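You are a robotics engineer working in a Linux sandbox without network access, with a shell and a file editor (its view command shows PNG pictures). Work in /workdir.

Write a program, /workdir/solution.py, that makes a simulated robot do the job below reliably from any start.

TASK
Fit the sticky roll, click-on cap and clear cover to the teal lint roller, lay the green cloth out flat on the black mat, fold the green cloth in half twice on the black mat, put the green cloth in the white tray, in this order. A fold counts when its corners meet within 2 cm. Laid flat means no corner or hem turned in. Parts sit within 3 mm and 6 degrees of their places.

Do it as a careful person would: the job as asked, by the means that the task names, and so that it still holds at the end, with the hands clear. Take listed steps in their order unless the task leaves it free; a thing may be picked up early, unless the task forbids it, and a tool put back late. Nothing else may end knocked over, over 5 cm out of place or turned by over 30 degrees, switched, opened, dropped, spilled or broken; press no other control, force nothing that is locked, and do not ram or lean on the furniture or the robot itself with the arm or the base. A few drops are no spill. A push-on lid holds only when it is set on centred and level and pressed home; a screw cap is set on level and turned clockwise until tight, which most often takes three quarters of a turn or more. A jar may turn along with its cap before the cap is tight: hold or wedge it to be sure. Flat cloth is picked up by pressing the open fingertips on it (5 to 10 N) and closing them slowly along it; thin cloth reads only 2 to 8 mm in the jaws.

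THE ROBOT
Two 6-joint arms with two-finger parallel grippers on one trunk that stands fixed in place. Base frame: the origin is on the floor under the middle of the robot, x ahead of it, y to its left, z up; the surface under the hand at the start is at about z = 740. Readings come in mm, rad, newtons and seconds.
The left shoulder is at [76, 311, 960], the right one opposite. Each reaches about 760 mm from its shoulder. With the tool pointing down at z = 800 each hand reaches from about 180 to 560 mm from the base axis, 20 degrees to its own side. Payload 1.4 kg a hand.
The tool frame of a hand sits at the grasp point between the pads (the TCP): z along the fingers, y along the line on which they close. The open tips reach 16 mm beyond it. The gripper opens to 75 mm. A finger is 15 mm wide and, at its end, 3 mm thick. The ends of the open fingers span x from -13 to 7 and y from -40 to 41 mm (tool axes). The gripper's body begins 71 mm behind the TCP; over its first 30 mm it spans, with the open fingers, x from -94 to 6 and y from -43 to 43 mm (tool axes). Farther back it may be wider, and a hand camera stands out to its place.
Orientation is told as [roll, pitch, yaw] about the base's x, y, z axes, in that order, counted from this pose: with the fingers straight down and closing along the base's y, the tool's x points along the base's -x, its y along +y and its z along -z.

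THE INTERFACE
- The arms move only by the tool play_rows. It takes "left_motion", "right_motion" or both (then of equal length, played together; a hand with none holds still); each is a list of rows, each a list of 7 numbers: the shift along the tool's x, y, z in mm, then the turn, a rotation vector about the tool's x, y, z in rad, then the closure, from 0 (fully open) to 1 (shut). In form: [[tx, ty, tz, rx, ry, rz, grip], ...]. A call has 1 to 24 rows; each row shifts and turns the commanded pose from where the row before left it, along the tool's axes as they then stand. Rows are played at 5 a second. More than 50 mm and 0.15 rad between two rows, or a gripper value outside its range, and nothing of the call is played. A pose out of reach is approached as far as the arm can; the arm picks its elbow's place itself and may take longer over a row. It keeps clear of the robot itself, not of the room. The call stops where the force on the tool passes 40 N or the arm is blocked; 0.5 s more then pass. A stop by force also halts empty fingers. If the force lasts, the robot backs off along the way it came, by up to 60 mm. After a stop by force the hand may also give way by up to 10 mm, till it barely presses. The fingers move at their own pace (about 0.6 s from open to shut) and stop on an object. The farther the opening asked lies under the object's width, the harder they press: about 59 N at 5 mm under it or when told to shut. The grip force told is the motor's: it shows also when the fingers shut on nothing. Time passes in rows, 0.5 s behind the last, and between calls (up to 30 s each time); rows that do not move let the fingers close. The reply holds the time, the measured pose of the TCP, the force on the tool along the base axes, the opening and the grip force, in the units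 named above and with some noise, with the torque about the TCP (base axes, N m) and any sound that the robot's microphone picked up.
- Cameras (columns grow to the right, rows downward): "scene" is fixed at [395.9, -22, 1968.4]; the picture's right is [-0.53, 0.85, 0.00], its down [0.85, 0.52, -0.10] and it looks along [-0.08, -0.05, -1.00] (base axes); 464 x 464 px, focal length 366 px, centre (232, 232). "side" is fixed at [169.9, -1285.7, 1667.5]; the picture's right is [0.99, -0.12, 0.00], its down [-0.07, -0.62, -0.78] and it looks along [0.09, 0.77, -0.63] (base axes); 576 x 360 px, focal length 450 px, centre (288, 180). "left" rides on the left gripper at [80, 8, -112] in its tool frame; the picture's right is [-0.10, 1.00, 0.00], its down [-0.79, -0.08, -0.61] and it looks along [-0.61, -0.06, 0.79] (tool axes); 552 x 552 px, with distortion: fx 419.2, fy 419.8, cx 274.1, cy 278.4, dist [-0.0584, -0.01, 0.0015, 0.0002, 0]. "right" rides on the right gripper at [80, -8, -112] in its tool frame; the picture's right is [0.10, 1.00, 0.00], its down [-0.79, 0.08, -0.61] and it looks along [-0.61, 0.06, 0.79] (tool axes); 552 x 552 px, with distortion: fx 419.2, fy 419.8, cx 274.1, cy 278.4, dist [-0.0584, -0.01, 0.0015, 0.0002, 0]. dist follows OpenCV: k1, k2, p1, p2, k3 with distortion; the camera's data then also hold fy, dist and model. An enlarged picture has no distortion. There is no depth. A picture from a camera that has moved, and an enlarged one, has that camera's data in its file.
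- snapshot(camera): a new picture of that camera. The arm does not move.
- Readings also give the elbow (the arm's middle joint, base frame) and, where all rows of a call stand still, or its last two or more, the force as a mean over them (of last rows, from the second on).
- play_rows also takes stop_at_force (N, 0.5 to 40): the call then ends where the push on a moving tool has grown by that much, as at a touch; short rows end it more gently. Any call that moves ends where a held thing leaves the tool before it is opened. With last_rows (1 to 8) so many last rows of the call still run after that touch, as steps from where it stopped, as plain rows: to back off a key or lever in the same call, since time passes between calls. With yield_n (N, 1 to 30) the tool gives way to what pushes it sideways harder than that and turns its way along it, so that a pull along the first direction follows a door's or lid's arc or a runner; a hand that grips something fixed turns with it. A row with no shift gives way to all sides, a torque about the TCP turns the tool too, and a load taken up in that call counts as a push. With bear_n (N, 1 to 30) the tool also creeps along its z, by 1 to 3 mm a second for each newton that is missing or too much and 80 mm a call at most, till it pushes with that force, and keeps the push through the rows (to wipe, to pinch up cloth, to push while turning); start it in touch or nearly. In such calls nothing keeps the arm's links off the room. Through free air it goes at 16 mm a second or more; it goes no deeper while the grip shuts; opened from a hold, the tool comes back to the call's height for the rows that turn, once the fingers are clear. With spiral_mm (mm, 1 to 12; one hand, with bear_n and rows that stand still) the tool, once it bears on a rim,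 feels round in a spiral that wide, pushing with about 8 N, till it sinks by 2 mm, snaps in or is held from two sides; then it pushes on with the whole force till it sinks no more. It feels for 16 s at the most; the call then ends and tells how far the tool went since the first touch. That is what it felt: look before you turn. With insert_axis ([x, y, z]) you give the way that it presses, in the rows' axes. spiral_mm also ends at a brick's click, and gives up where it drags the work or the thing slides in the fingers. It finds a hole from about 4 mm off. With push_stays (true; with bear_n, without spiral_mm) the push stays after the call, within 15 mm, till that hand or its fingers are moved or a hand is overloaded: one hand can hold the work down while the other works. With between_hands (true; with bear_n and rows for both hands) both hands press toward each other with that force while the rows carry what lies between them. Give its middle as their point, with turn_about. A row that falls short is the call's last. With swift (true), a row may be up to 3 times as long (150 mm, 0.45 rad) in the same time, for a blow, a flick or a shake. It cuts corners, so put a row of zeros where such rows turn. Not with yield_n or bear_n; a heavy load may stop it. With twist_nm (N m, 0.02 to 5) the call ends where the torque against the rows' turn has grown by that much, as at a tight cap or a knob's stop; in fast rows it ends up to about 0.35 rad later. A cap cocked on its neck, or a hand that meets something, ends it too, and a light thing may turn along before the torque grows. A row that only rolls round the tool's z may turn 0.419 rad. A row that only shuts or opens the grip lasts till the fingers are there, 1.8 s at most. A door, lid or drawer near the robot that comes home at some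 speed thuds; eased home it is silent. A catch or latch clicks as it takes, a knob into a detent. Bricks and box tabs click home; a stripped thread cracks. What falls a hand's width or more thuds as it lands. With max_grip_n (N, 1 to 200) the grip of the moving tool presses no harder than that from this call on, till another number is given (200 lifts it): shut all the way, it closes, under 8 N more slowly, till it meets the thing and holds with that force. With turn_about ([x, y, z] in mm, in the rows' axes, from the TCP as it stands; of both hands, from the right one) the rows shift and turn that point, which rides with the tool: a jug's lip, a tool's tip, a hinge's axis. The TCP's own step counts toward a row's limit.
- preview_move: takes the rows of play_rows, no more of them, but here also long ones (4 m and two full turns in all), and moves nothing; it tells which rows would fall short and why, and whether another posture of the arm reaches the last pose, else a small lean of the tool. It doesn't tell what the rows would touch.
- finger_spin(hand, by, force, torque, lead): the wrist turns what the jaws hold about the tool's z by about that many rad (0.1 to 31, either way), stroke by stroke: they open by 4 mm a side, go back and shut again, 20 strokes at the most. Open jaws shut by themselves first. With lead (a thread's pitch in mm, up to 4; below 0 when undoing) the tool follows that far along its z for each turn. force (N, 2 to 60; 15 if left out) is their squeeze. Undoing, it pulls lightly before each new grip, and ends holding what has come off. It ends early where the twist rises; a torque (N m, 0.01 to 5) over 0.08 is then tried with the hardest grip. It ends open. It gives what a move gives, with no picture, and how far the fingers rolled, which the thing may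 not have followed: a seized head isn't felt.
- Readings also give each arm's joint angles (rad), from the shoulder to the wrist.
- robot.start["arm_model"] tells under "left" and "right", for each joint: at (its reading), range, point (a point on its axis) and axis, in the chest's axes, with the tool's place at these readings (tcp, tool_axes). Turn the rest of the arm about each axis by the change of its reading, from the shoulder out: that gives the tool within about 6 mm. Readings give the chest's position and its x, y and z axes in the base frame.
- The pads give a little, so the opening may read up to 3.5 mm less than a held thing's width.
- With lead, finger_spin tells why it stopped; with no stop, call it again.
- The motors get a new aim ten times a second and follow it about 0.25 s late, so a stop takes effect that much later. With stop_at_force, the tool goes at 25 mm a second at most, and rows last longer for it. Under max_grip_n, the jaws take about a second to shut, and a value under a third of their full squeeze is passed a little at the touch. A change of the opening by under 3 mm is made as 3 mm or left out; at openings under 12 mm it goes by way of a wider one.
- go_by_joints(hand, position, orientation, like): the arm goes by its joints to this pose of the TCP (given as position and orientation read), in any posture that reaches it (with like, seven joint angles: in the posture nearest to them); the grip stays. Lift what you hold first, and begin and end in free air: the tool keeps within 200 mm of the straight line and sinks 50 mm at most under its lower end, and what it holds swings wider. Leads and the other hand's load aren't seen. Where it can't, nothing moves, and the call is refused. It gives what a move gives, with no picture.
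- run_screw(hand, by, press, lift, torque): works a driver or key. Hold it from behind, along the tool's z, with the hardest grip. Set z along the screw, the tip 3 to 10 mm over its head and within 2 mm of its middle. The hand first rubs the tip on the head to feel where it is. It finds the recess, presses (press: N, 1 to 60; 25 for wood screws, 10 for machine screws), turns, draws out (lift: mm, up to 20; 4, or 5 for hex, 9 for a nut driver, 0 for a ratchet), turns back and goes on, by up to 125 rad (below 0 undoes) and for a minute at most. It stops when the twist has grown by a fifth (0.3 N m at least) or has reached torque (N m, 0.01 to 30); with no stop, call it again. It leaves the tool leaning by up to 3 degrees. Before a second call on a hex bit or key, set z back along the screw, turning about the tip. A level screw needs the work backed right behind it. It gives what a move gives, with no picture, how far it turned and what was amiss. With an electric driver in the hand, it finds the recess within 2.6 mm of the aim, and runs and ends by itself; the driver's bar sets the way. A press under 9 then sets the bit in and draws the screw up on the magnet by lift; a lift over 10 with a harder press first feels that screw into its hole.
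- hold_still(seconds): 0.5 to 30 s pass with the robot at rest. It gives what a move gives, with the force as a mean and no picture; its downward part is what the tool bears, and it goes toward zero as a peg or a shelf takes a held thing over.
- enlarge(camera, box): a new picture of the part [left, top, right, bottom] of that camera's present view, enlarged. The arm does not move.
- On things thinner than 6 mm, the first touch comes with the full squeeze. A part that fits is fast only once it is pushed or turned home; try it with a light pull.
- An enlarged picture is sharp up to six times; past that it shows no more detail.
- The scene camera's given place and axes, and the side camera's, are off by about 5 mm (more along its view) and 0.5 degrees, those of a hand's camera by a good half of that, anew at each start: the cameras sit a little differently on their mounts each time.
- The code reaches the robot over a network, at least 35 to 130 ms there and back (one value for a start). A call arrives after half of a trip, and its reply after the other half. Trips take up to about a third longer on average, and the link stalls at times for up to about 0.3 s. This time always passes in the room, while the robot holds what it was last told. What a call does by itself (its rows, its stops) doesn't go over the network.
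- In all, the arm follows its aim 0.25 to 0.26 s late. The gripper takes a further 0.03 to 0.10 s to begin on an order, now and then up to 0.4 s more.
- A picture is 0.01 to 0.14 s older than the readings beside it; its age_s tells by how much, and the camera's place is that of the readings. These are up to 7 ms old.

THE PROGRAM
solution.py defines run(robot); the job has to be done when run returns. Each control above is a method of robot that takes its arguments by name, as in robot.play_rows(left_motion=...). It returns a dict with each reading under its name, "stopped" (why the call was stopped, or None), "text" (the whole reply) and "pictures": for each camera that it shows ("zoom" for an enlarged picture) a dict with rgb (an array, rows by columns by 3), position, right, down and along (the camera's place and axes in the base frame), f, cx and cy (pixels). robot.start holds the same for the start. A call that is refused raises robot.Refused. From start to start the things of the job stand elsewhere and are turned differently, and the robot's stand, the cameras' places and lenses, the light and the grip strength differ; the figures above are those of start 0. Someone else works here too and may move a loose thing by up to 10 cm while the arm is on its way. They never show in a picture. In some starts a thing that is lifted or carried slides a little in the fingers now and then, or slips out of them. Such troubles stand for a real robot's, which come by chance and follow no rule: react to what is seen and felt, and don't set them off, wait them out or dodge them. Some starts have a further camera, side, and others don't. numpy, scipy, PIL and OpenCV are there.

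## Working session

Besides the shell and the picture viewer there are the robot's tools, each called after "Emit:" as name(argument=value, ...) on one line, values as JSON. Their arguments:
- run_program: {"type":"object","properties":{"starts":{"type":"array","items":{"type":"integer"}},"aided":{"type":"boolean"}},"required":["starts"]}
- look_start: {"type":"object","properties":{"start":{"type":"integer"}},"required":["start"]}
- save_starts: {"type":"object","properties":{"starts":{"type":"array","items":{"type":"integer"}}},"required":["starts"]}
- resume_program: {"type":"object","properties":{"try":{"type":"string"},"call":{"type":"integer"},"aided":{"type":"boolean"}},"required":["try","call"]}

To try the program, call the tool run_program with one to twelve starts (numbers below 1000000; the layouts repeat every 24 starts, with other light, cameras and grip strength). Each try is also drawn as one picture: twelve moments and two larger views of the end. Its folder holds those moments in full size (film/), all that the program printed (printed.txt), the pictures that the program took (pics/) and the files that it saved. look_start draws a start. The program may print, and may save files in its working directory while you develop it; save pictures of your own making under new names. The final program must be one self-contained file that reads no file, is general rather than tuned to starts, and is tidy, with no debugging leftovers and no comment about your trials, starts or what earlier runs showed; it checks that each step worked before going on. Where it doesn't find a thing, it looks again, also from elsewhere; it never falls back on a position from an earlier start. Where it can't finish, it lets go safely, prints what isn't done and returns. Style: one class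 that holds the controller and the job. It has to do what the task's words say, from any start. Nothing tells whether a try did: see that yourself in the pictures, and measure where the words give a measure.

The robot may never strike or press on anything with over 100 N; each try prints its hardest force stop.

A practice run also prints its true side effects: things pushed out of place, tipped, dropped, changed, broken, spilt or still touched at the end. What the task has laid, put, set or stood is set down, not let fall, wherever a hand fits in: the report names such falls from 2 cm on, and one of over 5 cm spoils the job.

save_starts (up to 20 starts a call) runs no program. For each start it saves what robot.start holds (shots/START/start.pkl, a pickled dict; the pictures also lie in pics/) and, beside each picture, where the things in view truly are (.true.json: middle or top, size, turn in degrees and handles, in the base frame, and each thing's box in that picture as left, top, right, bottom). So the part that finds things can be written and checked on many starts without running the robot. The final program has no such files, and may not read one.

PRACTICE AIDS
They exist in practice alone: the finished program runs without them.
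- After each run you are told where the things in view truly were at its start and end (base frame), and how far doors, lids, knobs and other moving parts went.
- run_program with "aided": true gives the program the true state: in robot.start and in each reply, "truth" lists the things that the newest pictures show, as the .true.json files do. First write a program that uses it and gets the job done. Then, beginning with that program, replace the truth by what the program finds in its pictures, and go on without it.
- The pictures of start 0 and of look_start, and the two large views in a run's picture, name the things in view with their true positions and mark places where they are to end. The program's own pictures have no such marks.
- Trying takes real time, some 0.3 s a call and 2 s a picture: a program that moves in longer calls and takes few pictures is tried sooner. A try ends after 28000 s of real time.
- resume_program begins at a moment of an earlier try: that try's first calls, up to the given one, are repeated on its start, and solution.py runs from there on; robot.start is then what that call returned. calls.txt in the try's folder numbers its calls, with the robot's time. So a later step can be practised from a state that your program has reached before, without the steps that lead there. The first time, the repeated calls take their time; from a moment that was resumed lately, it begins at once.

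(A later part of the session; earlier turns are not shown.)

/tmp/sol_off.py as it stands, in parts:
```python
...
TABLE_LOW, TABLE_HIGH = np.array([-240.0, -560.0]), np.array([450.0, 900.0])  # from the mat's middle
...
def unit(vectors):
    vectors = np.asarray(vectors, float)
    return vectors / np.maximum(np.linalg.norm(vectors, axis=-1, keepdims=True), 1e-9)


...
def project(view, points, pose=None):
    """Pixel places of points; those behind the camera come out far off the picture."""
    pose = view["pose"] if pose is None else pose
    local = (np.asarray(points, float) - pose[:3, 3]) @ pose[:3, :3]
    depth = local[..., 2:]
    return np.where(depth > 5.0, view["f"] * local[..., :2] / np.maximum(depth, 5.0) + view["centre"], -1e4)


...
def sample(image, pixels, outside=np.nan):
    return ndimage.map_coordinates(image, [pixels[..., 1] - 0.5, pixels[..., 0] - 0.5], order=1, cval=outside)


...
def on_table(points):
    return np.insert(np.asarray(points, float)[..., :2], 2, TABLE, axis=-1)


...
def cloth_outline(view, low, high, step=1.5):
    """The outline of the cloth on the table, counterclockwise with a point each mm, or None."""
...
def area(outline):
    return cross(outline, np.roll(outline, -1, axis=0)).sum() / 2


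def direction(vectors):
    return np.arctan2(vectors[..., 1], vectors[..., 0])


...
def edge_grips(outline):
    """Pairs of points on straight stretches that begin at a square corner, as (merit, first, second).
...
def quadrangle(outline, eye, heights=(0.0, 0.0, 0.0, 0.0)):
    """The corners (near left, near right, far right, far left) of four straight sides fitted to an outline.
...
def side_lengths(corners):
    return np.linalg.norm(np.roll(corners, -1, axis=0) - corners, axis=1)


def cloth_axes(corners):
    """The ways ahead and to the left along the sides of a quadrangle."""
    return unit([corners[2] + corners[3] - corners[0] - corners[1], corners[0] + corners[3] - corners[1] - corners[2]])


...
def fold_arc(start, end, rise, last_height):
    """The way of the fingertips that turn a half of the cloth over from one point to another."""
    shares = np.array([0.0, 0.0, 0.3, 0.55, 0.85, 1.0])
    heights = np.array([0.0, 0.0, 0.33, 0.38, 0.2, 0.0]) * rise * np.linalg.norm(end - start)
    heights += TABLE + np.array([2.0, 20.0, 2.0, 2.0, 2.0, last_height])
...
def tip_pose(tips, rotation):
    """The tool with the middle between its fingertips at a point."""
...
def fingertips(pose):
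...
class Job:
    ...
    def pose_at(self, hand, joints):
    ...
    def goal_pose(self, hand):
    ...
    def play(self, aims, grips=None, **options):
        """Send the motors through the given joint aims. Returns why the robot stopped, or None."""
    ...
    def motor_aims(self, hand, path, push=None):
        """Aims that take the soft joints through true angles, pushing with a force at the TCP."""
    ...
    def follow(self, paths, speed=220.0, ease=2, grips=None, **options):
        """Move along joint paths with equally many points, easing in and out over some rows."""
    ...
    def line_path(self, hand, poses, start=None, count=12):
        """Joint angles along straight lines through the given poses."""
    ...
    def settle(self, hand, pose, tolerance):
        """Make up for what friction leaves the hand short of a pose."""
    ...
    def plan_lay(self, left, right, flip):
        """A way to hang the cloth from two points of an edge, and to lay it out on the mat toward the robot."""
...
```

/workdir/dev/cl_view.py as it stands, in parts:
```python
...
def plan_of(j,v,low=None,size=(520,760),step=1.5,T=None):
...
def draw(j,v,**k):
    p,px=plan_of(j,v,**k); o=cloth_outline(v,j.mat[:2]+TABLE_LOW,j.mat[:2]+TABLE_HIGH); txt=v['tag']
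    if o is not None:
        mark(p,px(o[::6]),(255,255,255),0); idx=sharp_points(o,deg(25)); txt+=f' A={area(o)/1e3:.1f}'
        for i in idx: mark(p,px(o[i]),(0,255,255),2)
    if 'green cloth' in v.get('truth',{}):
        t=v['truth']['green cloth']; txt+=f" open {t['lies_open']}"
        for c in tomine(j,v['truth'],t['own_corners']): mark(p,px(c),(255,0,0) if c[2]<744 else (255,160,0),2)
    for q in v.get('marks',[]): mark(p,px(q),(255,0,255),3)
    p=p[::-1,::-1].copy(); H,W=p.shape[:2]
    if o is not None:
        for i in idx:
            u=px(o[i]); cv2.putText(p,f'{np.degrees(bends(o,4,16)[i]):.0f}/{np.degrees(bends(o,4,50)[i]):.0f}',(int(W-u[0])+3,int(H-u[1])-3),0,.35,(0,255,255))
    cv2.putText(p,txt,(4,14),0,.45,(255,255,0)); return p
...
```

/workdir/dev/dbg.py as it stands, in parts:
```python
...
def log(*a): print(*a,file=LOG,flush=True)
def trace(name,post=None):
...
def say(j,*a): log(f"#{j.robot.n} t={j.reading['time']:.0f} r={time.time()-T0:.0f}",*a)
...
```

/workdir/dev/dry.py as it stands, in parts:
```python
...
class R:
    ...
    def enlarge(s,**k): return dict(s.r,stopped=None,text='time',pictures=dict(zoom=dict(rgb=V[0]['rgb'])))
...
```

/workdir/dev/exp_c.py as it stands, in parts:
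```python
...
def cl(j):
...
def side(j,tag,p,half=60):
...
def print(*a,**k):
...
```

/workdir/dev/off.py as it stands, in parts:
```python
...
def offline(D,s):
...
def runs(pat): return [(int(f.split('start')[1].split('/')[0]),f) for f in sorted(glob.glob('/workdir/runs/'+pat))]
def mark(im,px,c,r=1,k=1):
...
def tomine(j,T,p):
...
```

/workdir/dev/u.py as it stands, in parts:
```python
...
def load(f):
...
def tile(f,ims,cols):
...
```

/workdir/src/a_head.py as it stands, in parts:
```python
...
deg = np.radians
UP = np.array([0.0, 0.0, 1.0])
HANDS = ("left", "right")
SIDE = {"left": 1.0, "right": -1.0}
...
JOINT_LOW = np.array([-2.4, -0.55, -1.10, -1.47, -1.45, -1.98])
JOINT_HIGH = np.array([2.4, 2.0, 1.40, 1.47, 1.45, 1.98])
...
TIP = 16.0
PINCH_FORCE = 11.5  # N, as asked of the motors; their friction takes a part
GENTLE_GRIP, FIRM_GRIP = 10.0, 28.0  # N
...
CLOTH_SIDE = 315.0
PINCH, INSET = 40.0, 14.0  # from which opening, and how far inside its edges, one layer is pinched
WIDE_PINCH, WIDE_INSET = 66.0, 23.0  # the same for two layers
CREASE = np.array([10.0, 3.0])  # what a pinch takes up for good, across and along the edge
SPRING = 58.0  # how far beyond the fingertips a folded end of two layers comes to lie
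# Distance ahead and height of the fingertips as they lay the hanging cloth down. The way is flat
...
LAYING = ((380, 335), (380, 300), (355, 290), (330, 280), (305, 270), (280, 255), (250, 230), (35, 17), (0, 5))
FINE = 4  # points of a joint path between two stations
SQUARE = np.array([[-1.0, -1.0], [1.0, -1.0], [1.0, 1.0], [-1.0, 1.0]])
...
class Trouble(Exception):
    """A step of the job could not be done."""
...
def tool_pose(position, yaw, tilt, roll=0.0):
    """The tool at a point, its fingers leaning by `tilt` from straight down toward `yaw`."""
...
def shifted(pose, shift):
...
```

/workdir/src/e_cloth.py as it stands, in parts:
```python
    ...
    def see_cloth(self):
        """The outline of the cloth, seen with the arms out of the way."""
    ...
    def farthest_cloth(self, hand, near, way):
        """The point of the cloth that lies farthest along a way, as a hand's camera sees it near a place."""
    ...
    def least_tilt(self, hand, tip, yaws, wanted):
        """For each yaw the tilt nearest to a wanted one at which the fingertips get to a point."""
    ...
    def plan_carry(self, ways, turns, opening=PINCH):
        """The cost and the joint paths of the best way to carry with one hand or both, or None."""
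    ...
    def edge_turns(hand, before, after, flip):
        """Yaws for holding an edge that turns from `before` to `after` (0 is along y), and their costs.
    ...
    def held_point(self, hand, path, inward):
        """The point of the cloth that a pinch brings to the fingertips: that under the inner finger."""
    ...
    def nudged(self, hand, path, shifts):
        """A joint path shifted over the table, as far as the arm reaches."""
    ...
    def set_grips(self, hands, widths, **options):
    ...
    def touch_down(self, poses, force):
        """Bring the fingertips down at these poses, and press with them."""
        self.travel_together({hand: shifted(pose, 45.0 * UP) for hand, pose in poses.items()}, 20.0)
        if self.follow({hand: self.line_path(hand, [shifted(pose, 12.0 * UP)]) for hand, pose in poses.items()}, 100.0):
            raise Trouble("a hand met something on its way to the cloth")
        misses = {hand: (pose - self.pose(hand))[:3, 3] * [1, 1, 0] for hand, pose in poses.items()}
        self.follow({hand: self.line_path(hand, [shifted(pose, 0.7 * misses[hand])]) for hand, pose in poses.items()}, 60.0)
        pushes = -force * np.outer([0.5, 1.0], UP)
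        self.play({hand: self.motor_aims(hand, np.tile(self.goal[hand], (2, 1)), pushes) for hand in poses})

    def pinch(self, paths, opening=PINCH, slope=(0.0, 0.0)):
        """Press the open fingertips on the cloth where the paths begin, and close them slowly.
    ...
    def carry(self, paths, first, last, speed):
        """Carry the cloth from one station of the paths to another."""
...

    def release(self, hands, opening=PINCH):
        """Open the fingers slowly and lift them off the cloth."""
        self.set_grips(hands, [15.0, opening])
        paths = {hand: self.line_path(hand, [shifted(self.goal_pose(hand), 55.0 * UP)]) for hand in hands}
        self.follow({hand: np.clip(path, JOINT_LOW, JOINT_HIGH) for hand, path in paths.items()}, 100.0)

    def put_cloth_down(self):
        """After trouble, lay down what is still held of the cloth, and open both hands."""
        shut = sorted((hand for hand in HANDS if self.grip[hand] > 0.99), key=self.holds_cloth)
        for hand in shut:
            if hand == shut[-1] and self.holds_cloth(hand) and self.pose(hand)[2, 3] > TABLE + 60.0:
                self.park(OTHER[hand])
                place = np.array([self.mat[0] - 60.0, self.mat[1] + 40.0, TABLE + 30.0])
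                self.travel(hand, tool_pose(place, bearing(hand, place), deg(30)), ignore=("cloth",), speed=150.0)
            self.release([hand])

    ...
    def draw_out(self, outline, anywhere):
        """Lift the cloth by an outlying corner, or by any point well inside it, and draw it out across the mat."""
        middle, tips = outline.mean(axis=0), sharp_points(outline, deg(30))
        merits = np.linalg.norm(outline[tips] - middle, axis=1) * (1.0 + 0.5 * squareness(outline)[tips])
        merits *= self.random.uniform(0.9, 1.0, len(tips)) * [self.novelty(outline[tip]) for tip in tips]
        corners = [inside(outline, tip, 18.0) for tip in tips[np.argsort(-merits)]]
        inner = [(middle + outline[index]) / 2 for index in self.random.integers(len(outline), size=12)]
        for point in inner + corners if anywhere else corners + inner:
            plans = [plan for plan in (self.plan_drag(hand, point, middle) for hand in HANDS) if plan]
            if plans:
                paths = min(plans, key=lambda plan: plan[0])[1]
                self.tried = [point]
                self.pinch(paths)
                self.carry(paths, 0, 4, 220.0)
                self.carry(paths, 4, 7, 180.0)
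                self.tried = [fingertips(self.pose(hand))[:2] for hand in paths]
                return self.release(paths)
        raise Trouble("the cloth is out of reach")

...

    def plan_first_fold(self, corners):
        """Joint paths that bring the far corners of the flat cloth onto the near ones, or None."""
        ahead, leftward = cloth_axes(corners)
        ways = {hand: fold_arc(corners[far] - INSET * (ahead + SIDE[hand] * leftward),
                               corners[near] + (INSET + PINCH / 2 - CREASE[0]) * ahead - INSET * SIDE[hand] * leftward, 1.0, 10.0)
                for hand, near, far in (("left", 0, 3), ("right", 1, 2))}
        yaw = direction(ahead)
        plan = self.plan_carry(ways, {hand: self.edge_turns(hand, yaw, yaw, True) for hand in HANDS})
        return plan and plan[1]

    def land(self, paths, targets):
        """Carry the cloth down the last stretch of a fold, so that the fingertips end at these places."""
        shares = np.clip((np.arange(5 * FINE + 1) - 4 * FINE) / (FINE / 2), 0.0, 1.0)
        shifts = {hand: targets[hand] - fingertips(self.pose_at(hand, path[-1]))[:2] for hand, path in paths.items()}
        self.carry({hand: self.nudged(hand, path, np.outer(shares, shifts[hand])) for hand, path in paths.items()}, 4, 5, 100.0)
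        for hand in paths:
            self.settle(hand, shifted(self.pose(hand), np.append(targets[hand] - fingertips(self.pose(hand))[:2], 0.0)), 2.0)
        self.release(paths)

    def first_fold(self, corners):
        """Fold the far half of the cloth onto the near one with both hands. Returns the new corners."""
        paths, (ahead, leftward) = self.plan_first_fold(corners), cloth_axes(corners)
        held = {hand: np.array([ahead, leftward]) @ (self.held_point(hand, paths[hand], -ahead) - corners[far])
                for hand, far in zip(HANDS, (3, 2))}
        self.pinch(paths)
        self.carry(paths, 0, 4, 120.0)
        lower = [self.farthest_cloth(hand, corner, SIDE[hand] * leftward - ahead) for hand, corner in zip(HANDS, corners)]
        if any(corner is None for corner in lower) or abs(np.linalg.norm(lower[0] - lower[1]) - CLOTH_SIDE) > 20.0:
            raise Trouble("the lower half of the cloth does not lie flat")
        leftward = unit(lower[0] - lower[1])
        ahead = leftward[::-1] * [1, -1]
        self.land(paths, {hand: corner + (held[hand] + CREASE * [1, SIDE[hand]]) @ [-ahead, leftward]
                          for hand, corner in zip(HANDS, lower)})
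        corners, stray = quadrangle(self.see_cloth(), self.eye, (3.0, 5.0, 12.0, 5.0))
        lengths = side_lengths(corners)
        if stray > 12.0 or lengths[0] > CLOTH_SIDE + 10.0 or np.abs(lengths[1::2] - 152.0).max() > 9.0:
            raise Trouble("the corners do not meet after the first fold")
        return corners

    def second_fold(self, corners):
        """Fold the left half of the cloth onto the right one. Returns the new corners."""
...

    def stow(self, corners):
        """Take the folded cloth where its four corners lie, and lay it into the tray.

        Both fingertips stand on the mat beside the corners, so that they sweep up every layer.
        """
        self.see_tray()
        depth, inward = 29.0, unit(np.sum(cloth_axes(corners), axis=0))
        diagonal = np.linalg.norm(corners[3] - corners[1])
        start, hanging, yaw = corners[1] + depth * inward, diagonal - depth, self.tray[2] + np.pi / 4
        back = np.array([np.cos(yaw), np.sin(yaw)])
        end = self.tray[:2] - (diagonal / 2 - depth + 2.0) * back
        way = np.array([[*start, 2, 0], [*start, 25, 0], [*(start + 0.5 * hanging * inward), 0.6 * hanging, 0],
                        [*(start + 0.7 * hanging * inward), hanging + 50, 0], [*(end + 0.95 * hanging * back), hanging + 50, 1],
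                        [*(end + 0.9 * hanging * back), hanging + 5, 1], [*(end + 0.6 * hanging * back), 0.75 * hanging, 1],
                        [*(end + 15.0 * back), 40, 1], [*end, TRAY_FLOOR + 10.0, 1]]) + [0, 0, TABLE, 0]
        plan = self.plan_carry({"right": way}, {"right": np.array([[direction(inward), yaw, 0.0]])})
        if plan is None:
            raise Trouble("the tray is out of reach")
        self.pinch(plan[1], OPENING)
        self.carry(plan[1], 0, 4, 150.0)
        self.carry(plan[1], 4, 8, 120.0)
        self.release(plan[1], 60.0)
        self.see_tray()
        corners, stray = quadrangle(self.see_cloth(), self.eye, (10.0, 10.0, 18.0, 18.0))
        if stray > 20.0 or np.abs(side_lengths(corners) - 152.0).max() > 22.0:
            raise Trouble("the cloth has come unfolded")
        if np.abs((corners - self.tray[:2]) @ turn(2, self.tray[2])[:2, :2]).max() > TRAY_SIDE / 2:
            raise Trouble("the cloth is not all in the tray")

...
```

View /workdir/dev/t.png

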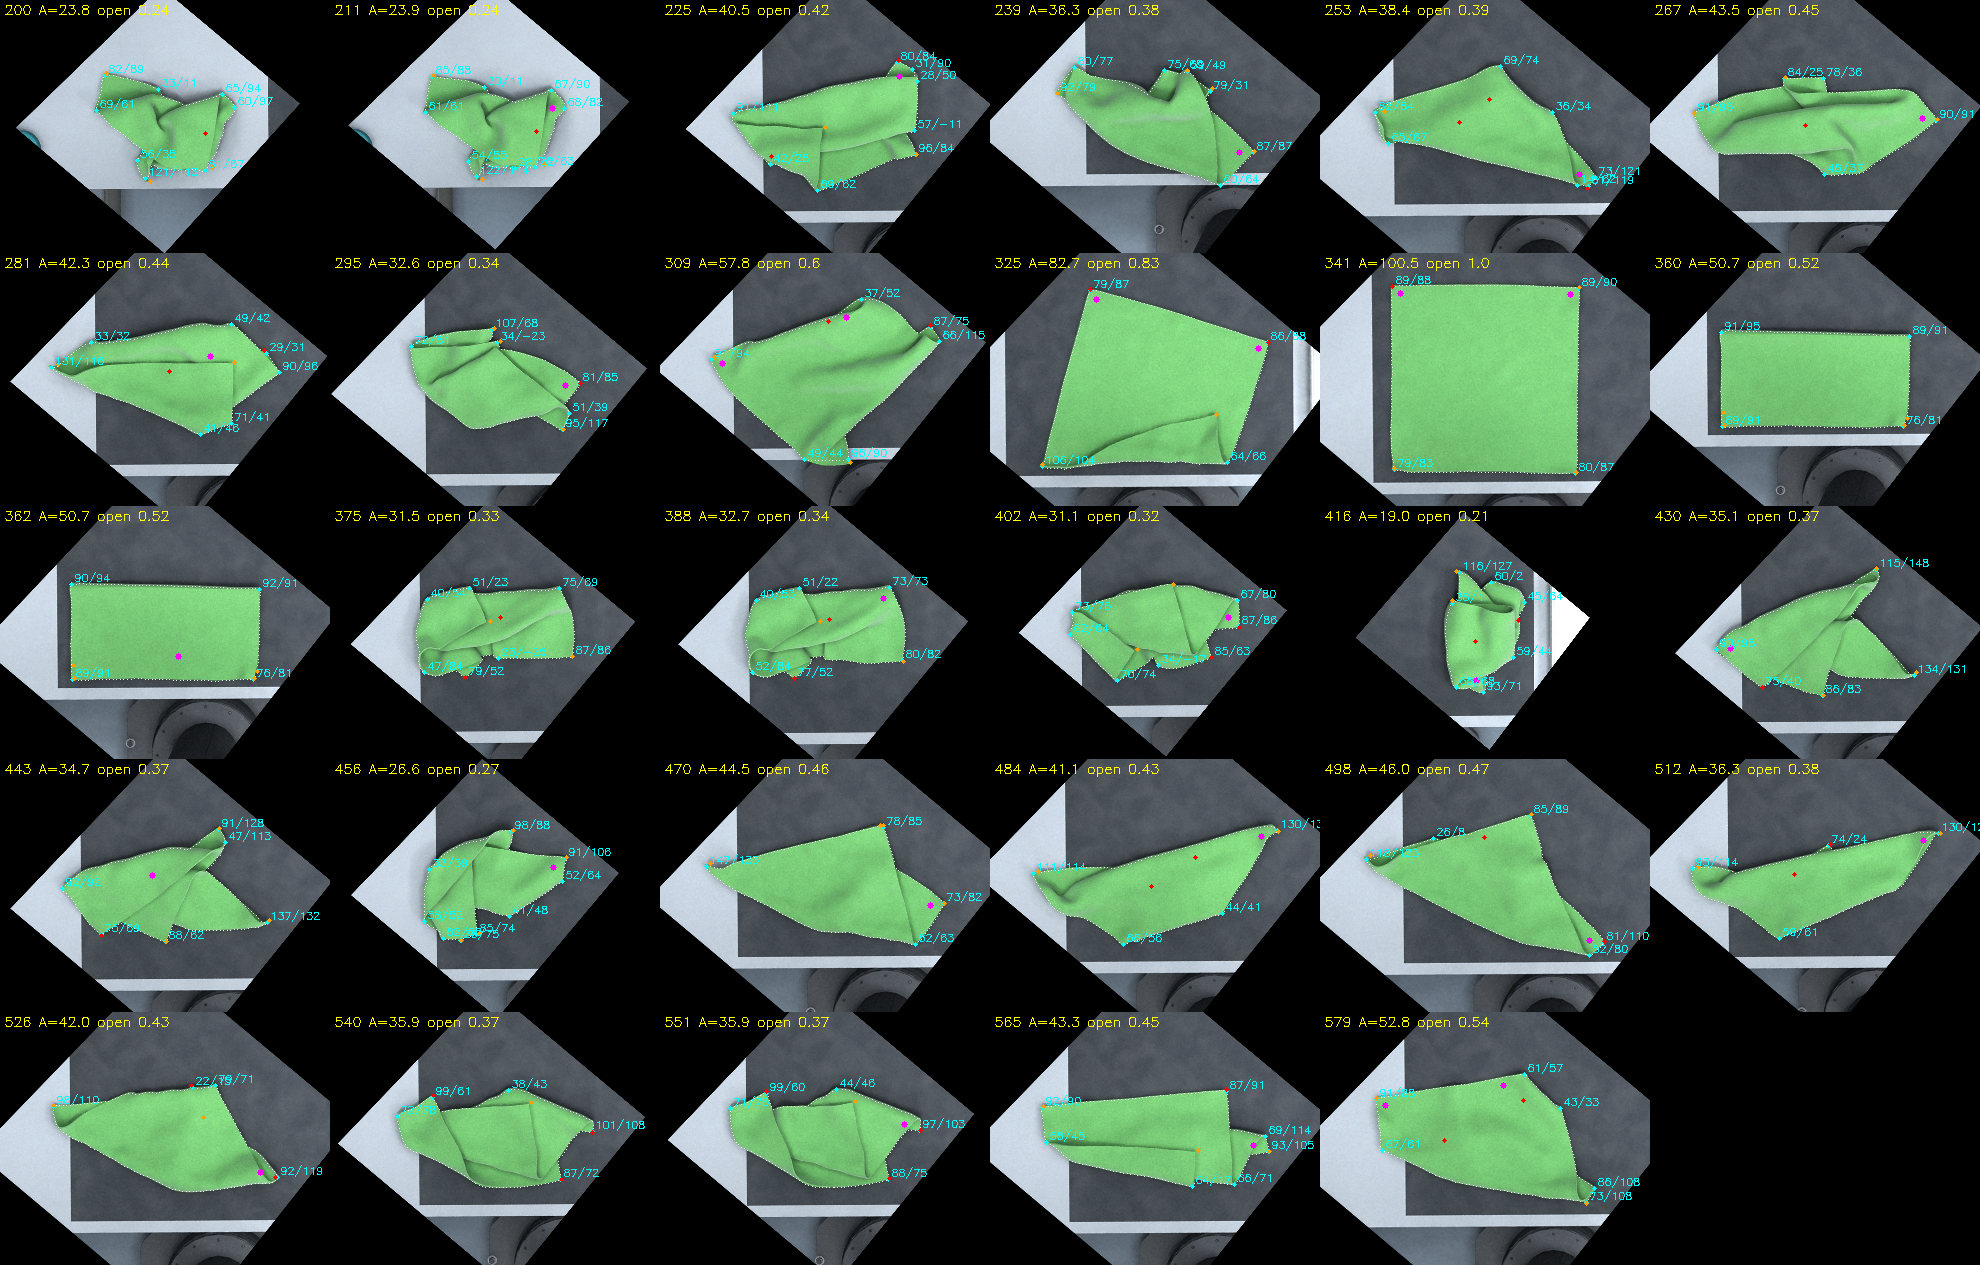

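```bash
cd /workdir && cat > dev/hem.py <<'E'
from cl_view import *
def shade(v,o):
    t=unit(np.roll(o,-4,0)-np.roll(o,4,0)); n=t[:,::-1]*[-1,1]; g=v['rgb'][...,1].astype(np.float32); d=np.arange(-3,16.1,1)
    P=sample(g,project(v,np.insert(o[:,None]+d[:,None]*n[:,None],2,742,axis=-1)),0.)
    return ndimage.uniform_filter1d(P,9,axis=0,mode='wrap')
ims=[]
for run,tags in [('034_start9',[225,253,309,325,360,470,498,565]),('034_start6',[239,253,334,386]),('034_start23',[209,259]),('028_start1',[216,345,570,584])]:
  for s,f in runs(run+'/data.pkl'):
    D=pickle.load(open(f,'rb')); j=offline(D,s)
    for v in D['v']:
        if v['camera']=='scene' and 'pose' in v and 'see_cloth' in v['tag'] and int(v['tag'].split()[0]) in tags:
            o=cloth_outline(v,j.mat[:2]+TABLE_LOW,j.mat[:2]+TABLE_HIGH); P=shade(v,o); r=P[:,6:8].mean(1)/P[:,14:17].mean(1)
            p,px=plan_of(j,v,low=(o.min(0)+o.max(0))/2-[180,240],size=(360,480),step=1.)
            g=p[...,1].astype(float); m=np.median(g[(p[...,1]>1.3*p[...,2])]); p=np.dstack([np.clip((g/m-.65)*500,0,255)]*3).astype(np.uint8)
            n=unit(np.roll(o,-4,0)-np.roll(o,4,0))[:,::-1]*[-1,1]
            for q,x in zip((o-6*n)[::3],r[::3]): a=np.clip((1-x)/.12,-1,1); mark(p,px(q),(int(255*max(a,0)),int(255*(1-abs(a))),int(255*max(-a,0))),2)
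            ims.append(p[::-1,::-1].copy())
tile('dev/t.png',ims[:16],4)
E
python3 dev/hem.py
```

```text
(no output)
```

View /workdir/dev/t.png

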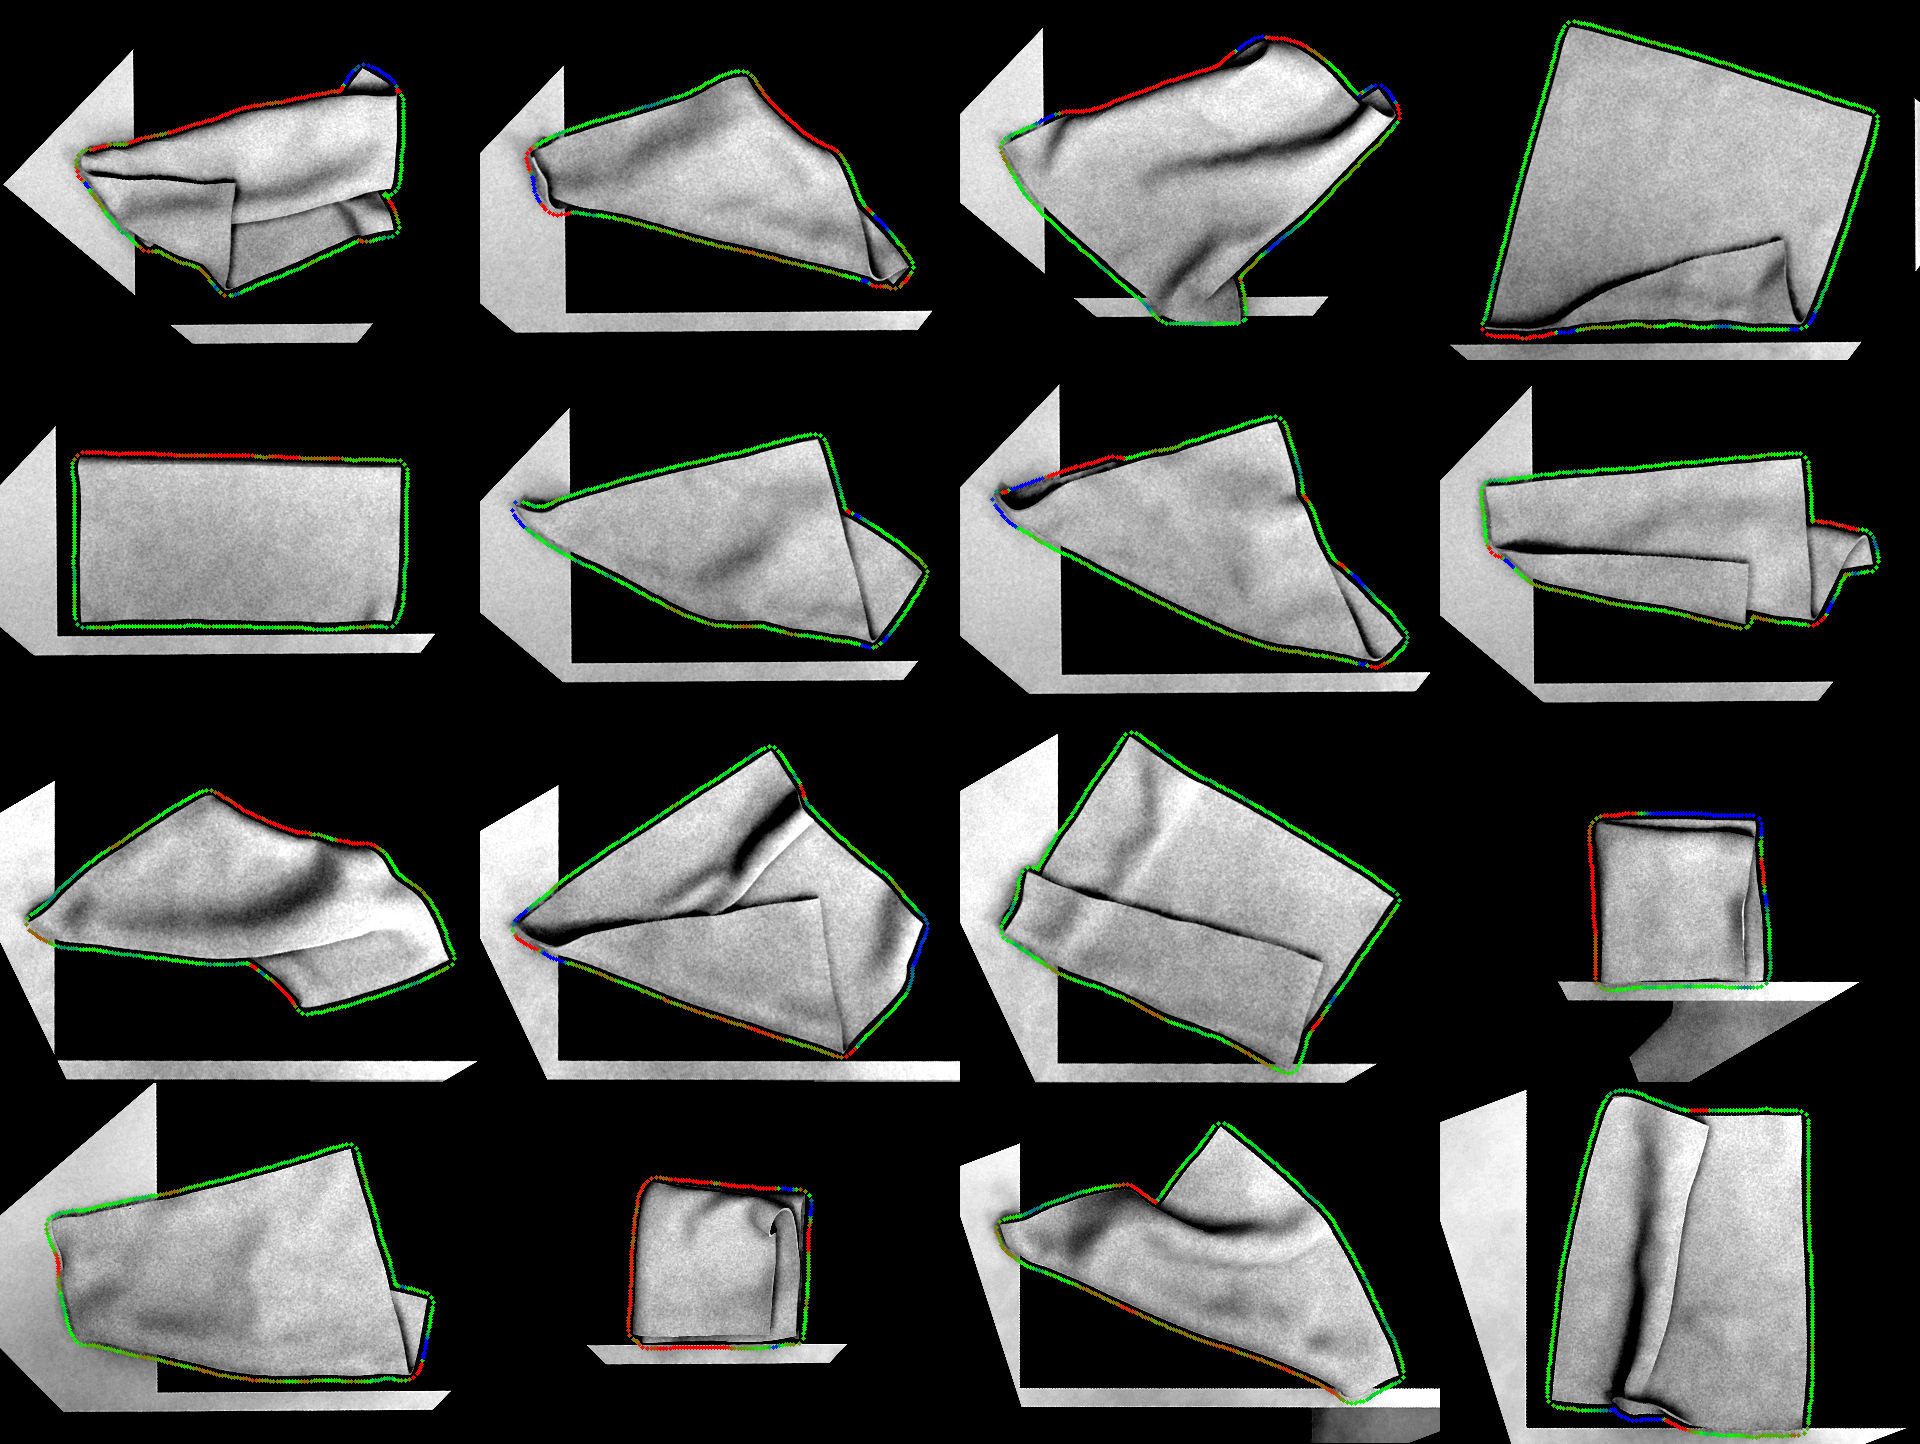

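```bash
cd /workdir && cat > dev/pol.py <<'E'
from cl_view import *
for s,f in runs('034*/data.pkl')+runs('028*/data.pkl'):
    D=pickle.load(open(f,'rb')); j=offline(D,s); j.obstacles.pop('tray',None); print('\n',s,end=': ')
    for v in D['v']:
        if v['camera']=='scene' and 'pose' in v and 'spread/see_cloth' in v['tag']:
            o=cloth_outline(v,j.mat[:2]+TABLE_LOW,j.mat[:2]+TABLE_HIGH)
            if area(o)>62e3: continue
            c=tomine(j,v['truth'],v['truth']['green cloth']['own_corners'])[:,:2]; out=[]
            for m,a,b in sorted(edge_grips(o),key=lambda g:-g[0])[:6]:
                if m<.2: continue
                ok=[j.plan_lay(a,b,False),j.plan_lay(b,a,True)]; d=[np.linalg.norm(c-p,axis=1).min()<35 for p in (a,b)]
                out.append(f"{m:.1f}{'C'*sum(d)}{'+' if any(ok) else '-'}")
            print(v['tag'].split()[0],f'{area(o)/1e3:.0f}k',' '.join(out),end=' | ')
E
time python3 dev/pol.py
```

```text
 12: 190 24k  | 201 24k  | 215 53k 1.7CC+ 0.8C+ 0.8C+ 0.6C+ 0.6C+ 0.5C- | 
 23: 195 24k  | 209 58k 1.6CC+ 0.9C+ 0.8C+ 0.7CC+ 0.6C+ 0.4C- | 
 6: 212 22k  | 225 21k  | 239 48k 0.4C- | 306 50k 1.9+ 1.4CC+ 0.9+ 0.9+ 0.8C+ 0.7+ | 320 39k 0.4- | 
 9: 200 24k  | 211 24k  | 225 40k 0.7C+ 0.5+ 0.4+ | 239 36k 0.7C+ | 253 38k 0.6CC+ 0.5CC+ 0.3C+ 0.2C+ | 267 44k 0.5C- 0.5C- | 281 42k  | 295 33k 0.4C- 0.2- 0.2C- | 309 58k 0.9CC+ 0.7C+ 0.7C+ 0.7CC+ | 362 51k 1.9+ 1.6CC+ 0.9+ 0.9C+ 0.8+ 0.7+ | 375 31k 0.2C- | 388 33k 0.2C- | 402 31k 0.2- | 416 19k  | 430 35k 0.6+ 0.2C+ | 443 35k 0.6+ | 456 27k  | 470 45k 0.7C+ 0.5C+ | 484 41k  | 498 46k 0.5C- 0.4C- | 512 36k  | 526 42k  | 540 36k 0.3C- | 551 36k 0.4C- | 565 43k 2.0CC+ 0.9C+ 0.9C+ 0.7C+ 0.7C+ | 579 53k 0.8C+ 0.7C+ 0.5C+ 0.4C+ | 
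 1: 202 21k  | 216 49k 1.5CC+ 0.9C+ 0.8CC+ 0.7C+ 0.6C+ | 285 33k 0.5C+ 0.4- 0.4C- 0.4C- 0.2C- | 299 48k 0.8C+ 0.6C+ 0.3C+ 0.3+ 0.2+ | 315 49k 0.8C+ 0.6C+ | 329 45k 0.6C+ 0.5- | 383 51k 1.9+ 1.7CC+ 0.9C+ 0.9+ 0.8+ 0.7C+ | 395 50k 1.8+ 1.5CC+ 0.9+ 0.9+ 0.8C+ 0.7C+ | 409 38k 0.5C- 0.3C- | 423 46k  | 434 45k  | 447 35k  | 461 29k  | 473 30k  | 487 56k 1.6CC+ 0.9C+ 0.9CC+ 0.7C+ 0.7C+ 0.7C+ | 556 27k 0.5- 0.5C- 0.5- 0.4- 0.4- | 570 53k 0.4C- | 584 47k 0.9C+ 0.7C+ 0.6C- | 800 34k 0.6C+ 0.5- 0.5C- 0.4C- | 
 5: 185 21k  | 
real	0m36.855s
user	0m36.271s
sys	0m1.159s
```

```bash
cd /workdir && python3 - <<'E'
s=open('src/e_cloth.py').read()
def sub(a,b):
    global s
    assert s.count(a)==1,a
    s=s.replace(a,b)
def between(a,b,new):
    global s
    i,k=s.index(a),s.index(b); s=s[:i]+new+s[k:]
between("    def release(","    def put_cloth_down",'''    def lift_off(self, hands):
        paths = {hand: self.line_path(hand, [shifted(self.goal_pose(hand), 55.0 * UP)]) for hand in hands}
        self.follow({hand: np.clip(path, JOINT_LOW, JOINT_HIGH) for hand, path in paths.items()}, 100.0)

    def release(self, hands, opening=PINCH):
        """Open the fingers slowly and lift them off the cloth."""
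        self.set_grips(hands, [15.0, opening])
        self.lift_off(hands)

    def smooth_out(self, hands, outward, flap, pile):
        """Let go of an edge that lies on a pile so high, and stroke the flap that was held down and outward."""
        self.set_grips(hands, [15.0, PINCH])
        paths = {}
        for hand in hands:
            pose = self.goal_pose(hand)
            way = unit(pose[:3, 1] * [1, 1, 0]) * np.sign(pose[:2, 1] @ outward)
            start = on_table(fingertips(pose)) + PINCH / 2 * way + pile * UP
            stations = [start + flap * (ahead * way + height * UP) for ahead, height in STROKE]
            paths[hand] = np.clip(self.line_path(hand, tip_pose(np.array(stations), pose[:3, :3])), JOINT_LOW, JOINT_HIGH)
        self.follow(paths, 80.0)
        self.press(hands, PAT_FORCE)
        self.lift_off(hands)

    def pat(self, hand, point, yaw):
        """Press the cloth flat at a point."""
        tilt = self.least_tilt(hand, on_table(point), np.array([yaw]), 0.0)[0]
        self.set_grips([hand], [15.0], max_grip_n=200)
        self.touch_down({hand: tip_pose(on_table(point) + 6.0 * UP, tool_pose(np.zeros(3), yaw, tilt)[:3, :3])}, PAT_FORCE)
        self.lift_off([hand])

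''')
sub("""        pushes = -force * np.outer([0.5, 1.0], UP)
        self.play({hand: self.motor_aims(hand, np.tile(self.goal[hand], (2, 1)), pushes) for hand in poses})
""","""        self.press(poses, force)

    def press(self, hands, force):
        pushes = -force * np.outer([0.5, 1.0], UP)
        self.play({hand: self.motor_aims(hand, np.tile(self.goal[hand], (2, 1)), pushes) for hand in hands})
""")
sub("""        self.tried = [fingertips(self.pose(hand))[:2] for hand in paths]
        self.release(paths)
        return True""","""        self.tried = [fingertips(self.pose(hand))[:2] for hand in paths]
        self.smooth_out(paths, [-1.0, 0.0], 22.0, 3.0)
        return True""")
between("    def plan_first_fold","    def stow",'''    def plan_first_fold(self, corners):
        """Joint paths that bring the far corners of the flat cloth onto the near ones, or None."""
        ahead, leftward = cloth_axes(corners)
        turns = {hand: self.edge_turns(hand, direction(ahead), direction(ahead), True)[[0, 1, 4]] for hand in HANDS}
        for inset in (INSET, INSET + 8.0, INSET + 16.0):
            plan = self.plan_carry({hand: fold_arc(corners[far] - inset * ahead - INSET * SIDE[hand] * leftward,
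                                                   corners[near] + (inset + 12.0) * ahead - INSET * SIDE[hand] * leftward, 1.0, 10.0)
                                    for hand, near, far in (("left", 0, 3), ("right", 1, 2))}, turns)
            if plan:
                return plan[1]
        return None

    def land(self, paths, targets):
        """Carry the cloth down the last stretch of a fold, so that the fingertips end at these places."""
        shares = np.clip((np.arange(5 * FINE + 1) - 4 * FINE) / (FINE / 2), 0.0, 1.0)
        shifts = {hand: targets[hand] - fingertips(self.pose_at(hand, path[-1]))[:2] for hand, path in paths.items()}
        self.carry({hand: self.nudged(hand, path, np.outer(shares, shifts[hand])) for hand, path in paths.items()}, 4, 5, 100.0)
        for hand in paths:
            self.settle(hand, shifted(self.pose(hand), np.append(targets[hand] - fingertips(self.pose(hand))[:2], 0.0)), 2.0)

    def first_fold(self, corners):
        """Fold the far half of the cloth onto the near one with both hands. Returns the new corners."""
        paths, axes = self.plan_first_fold(corners), cloth_axes(corners)
        held = np.array([axes @ (self.held_point(hand, paths[hand], -axes[0]) - corners[far]) for hand, far in zip(HANDS, (3, 2))])
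        self.pinch(paths)
        tips = np.array([fingertips(self.pose(hand))[:2] for hand in HANDS])
        self.carry(paths, 0, 4, 120.0)
        lower = [self.farthest_cloth(hand, corner, SIDE[hand] * axes[1] - axes[0]) for hand, corner in zip(HANDS, corners)]
        if any(corner is None for corner in lower) or abs(np.linalg.norm(lower[0] - lower[1]) - CLOTH_SIDE) > 20.0:
            raise Trouble("the lower half of the cloth does not lie flat")
        leftward = unit(lower[0] - lower[1])
        ahead = leftward[::-1] * [1, -1]
        flaps = (CLOTH_SIDE - (tips - lower) @ ahead - held[:, 0]) / 2 - CREASE
        sideways = held[:, 1].mean() + np.array([1, -1]) * (np.linalg.norm(tips[0] - tips[1]) / 2 + 2.0)
        log('   flaps', CLOTH_SIDE - (tips - lower) @ ahead, -held[:, 0], flaps, sideways)  # DEBUG
        self.land(paths, dict(zip(HANDS, np.mean(lower, axis=0) + np.outer(flaps, ahead) + np.outer(sideways, leftward))))
        self.smooth_out(paths, -ahead, flaps.mean(), 6.0)
        corners, stray = quadrangle(self.see_cloth(), self.eye, (3.0, 5.0, 12.0, 5.0))
        lengths = side_lengths(corners)
        if stray > 12.0 or lengths[0] > CLOTH_SIDE + 10.0 or np.abs(lengths[1::2] - 152.0).max() > 12.0:
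            raise Trouble("the corners do not meet after the first fold")
        return corners

    def second_fold(self, corners):
        """Fold the left half of the cloth onto the right one. Returns the new corners."""
        ahead, leftward = cloth_axes(corners)
        start, end = (corners[near] + 0.45 * (corners[far] - corners[near]) for near, far in ((0, 3), (1, 2)))
        way, yaw = fold_arc(start - WIDE_INSET * leftward, end + SPRING * leftward, 1.1, 16.0), direction(ahead)
        plan = self.plan_carry({"right": way}, {"right": np.array([[yaw, yaw, 0.0]])}, WIDE_PINCH)
        if plan is None:
            raise Trouble("the folded cloth is out of reach")
        self.pinch(plan[1], WIDE_PINCH, 0.045 * leftward)
        self.carry(plan[1], 0, 4, 120.0)
        edge = self.farthest_cloth("right", end, -leftward)
        if edge is None:
            raise Trouble("the lower half of the cloth is not to be seen")
        shift = (edge - end) @ leftward * leftward
        self.land(plan[1], {"right": end + shift + SPRING * leftward})
        self.smooth_out(plan[1], -leftward, SPRING - 8.0, 12.0)
        self.pat("right", corners[1] + shift + 20.0 * (ahead + leftward), yaw + deg(50))
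        corners, stray = quadrangle(self.see_cloth(), self.eye, (4.0, 5.0, 16.0, 16.0))
        if stray > 12.0 or np.abs(side_lengths(corners) - 154.0).max() > 12.0:
            raise Trouble("the corners do not meet after the second fold")
        return corners

''')
sub("""        self.release(plan[1], 60.0)
""","""        self.release(plan[1], 60.0)
        self.pat("right", end - 5.0 * back, yaw)
""")
open('src/e_cloth.py','w').write(s)
s=open('src/a_head.py').read()
sub("CREASE = np.array([10.0, 3.0])  # what a pinch takes up for good, across and along the edge\n","CREASE = 4.0  # the length of cloth that a pinch takes up for good\n")
sub("PINCH_FORCE = 11.5 ","PINCH_FORCE, PAT_FORCE = 11.5, 8.0 ")
sub("FINE = 4","STROKE = ((0.0, 0.75), (0.45, 0.6), (0.7, 0.3), (0.75, 0.0))  # the way over a flap, in shares of its length\nFINE = 4")
open('src/a_head.py','w').write(s)
s=open('dev/tr_cl.py').read()
s+='''def glimpse(j,tag):
    j.robot.enlarge(camera='scene',box=[0,0,464,464]); say(j,'   '+tag,cl(j))
trace('set_grips',lambda j,r,*a,**k: say(j,'   opened',cl(j)) if j.stack[-1:]==['smooth_out'] else 0)
trace('smooth_out',lambda j,r,*a: say(j,' smoothed',cl(j))); trace('pat',lambda j,r,*a: say(j,' patted',cl(j)))
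'''
open('dev/tr_cl.py','w').write(s)
E
cat > dev/e3.py <<'E'
def close_up(j,c):
    side(j,'s',[*c.mean(0),745],40)
@guarded
def run(j):
    c,_=quadrangle(j.see_cloth(),j.eye)
    try: c=j.first_fold(c)
    except Trouble as t: log(t); c,_=quadrangle(j.see_cloth(),j.eye,(3,5,12,5))
    close_up(j,c)
    try: c=j.second_fold(c)
    except Trouble as t: log(t); c,_=quadrangle(j.see_cloth(),j.eye,(4,5,16,16))
    close_up(j,c); j.stow(c);  side(j,'st',[*j.tray[:2],745],40)
E
cat dev/tr_asm.py dev/tr_cl.py dev/e3.py > dev/exp_c.py; ./build.sh dev/exp_c.py runs/034_start23/ck_see225.pkl; python3 dev/dry.py 034_start23 225 244 244 259 259 277 2>&1 | cut -c1-150 | tail -30
```

```text
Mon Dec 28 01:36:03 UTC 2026
#233 t=407 r=1   farthest right [ 308.3 -228.8]
   flaps [55.8 44.1] [33.1 33.5] [40.4 34.8] [ 166.4 -165.5]
#234 t=409 r=1   carry 5 [(3, [353, 94, 744]), (3, [338, -240, 745])] [[317, -233, 756], [624, -240, 750], [627, 79, 742], [313, 76, 750]] open 0.99 t
#240 t=413 r=1  targets {'left': [358, 92], 'right': [343, -239]}
#241 t=414 r=1    opened [[317, -233, 756], [624, -240, 750], [627, 79, 742], [313, 76, 750]] open 0.99 top 756
#244 t=418 r=1  smoothed [[317, -233, 756], [624, -240, 750], [627, 79, 742], [313, 76, 750]] open 0.99 top 756
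#246 t=425 r=1 SEE A=47.5 sides [316, 144, 321, 155] stray 5.4 [[317, -233, 756], [624, -240, 750], [627, 79, 742], [313, 76, 750]] open 0.99 top 756
#246 t=425 r=1 FOLD1 [315, 144, 320, 156]
checkpoint f1 at call 246
#254 t=436 r=3  pinch ['second_fold'] [('r', 3, [374, 41, 696], [-3, 7])] [[317, -233, 756], [624, -240, 750], [627, 79, 742], [313, 76, 750]] open 0.
#255 t=440 r=3   carry 4 [(3, [377, -142, 797])] [[317, -233, 756], [624, -240, 750], [627, 79, 742], [313, 76, 750]] open 0.99 top 756
#255 t=440 r=3   farthest right [ 371.6 -224.4]
#256 t=442 r=3   carry 5 [(3, [371, -169, 750])] [[317, -233, 756], [624, -240, 750], [627, 79, 742], [313, 76, 750]] open 0.99 top 756
#259 t=444 r=3  targets {'right': [374, -166]}
#260 t=445 r=3    opened [[317, -233, 756], [624, -240, 750], [627, 79, 742], [313, 76, 750]] open 0.99 top 756
#263 t=450 r=3  smoothed [[317, -233, 756], [624, -240, 750], [627, 79, 742], [313, 76, 750]] open 0.99 top 756
#269 t=458 r=8  patted [[317, -233, 756], [624, -240, 750], [627, 79, 742], [313, 76, 750]] open 0.99 top 756
#270 t=463 r=8 SEE A=24.7 sides [166, 144, 162, 160] stray 8.7 [[317, -233, 756], [624, -240, 750], [627, 79, 742], [313, 76, 750]] open 0.99 top 756
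#270 t=463 r=8 FOLD2 [163, 144, 159, 160]
checkpoint f2 at call 270
#271 t=463 r=14 tray [ -87.9 -379.8] 0.0
#277 t=472 r=16  pinch ['stow'] [('r', 3, [319, -207, 724], [42, 3])] [[317, -233, 756], [624, -240, 750], [627, 79, 742], [313, 76, 750]] open 0.99 t
#279 t=478 r=16   carry 4 [(3, [501, -465, 976])] [[317, -233, 756], [624, -240, 750], [627, 79, 742], [313, 76, 750]] open 0.99 top 756
#280 t=482 r=16   carry 8 [(3, [369, -589, 747])] [[317, -233, 756], [624, -240, 750], [627, 79, 742], [313, 76, 750]] open 0.99 top 756
#282 t=485 r=16  released [[317, -233, 756], [624, -240, 750], [627, 79, 742], [313, 76, 750]] open 0.99 top 756
#288 t=491 r=16  patted [[317, -233, 756], [624, -240, 750], [627, 79, 742], [313, 76, 750]] open 0.99 top 756
#289 t=496 r=22 tray [ -87.9 -379.8] 0.0
#289 t=496 r=23 SEE A=22.7 sides [155, 139, 151, 160] stray 10.9 [[317, -233, 756], [624, -240, 750], [627, 79, 742], [313, 76, 750]] open 0.99 top 75
#289 t=496 r=23 STOWED
 cpu 22.8388454914093resume at call 225
```

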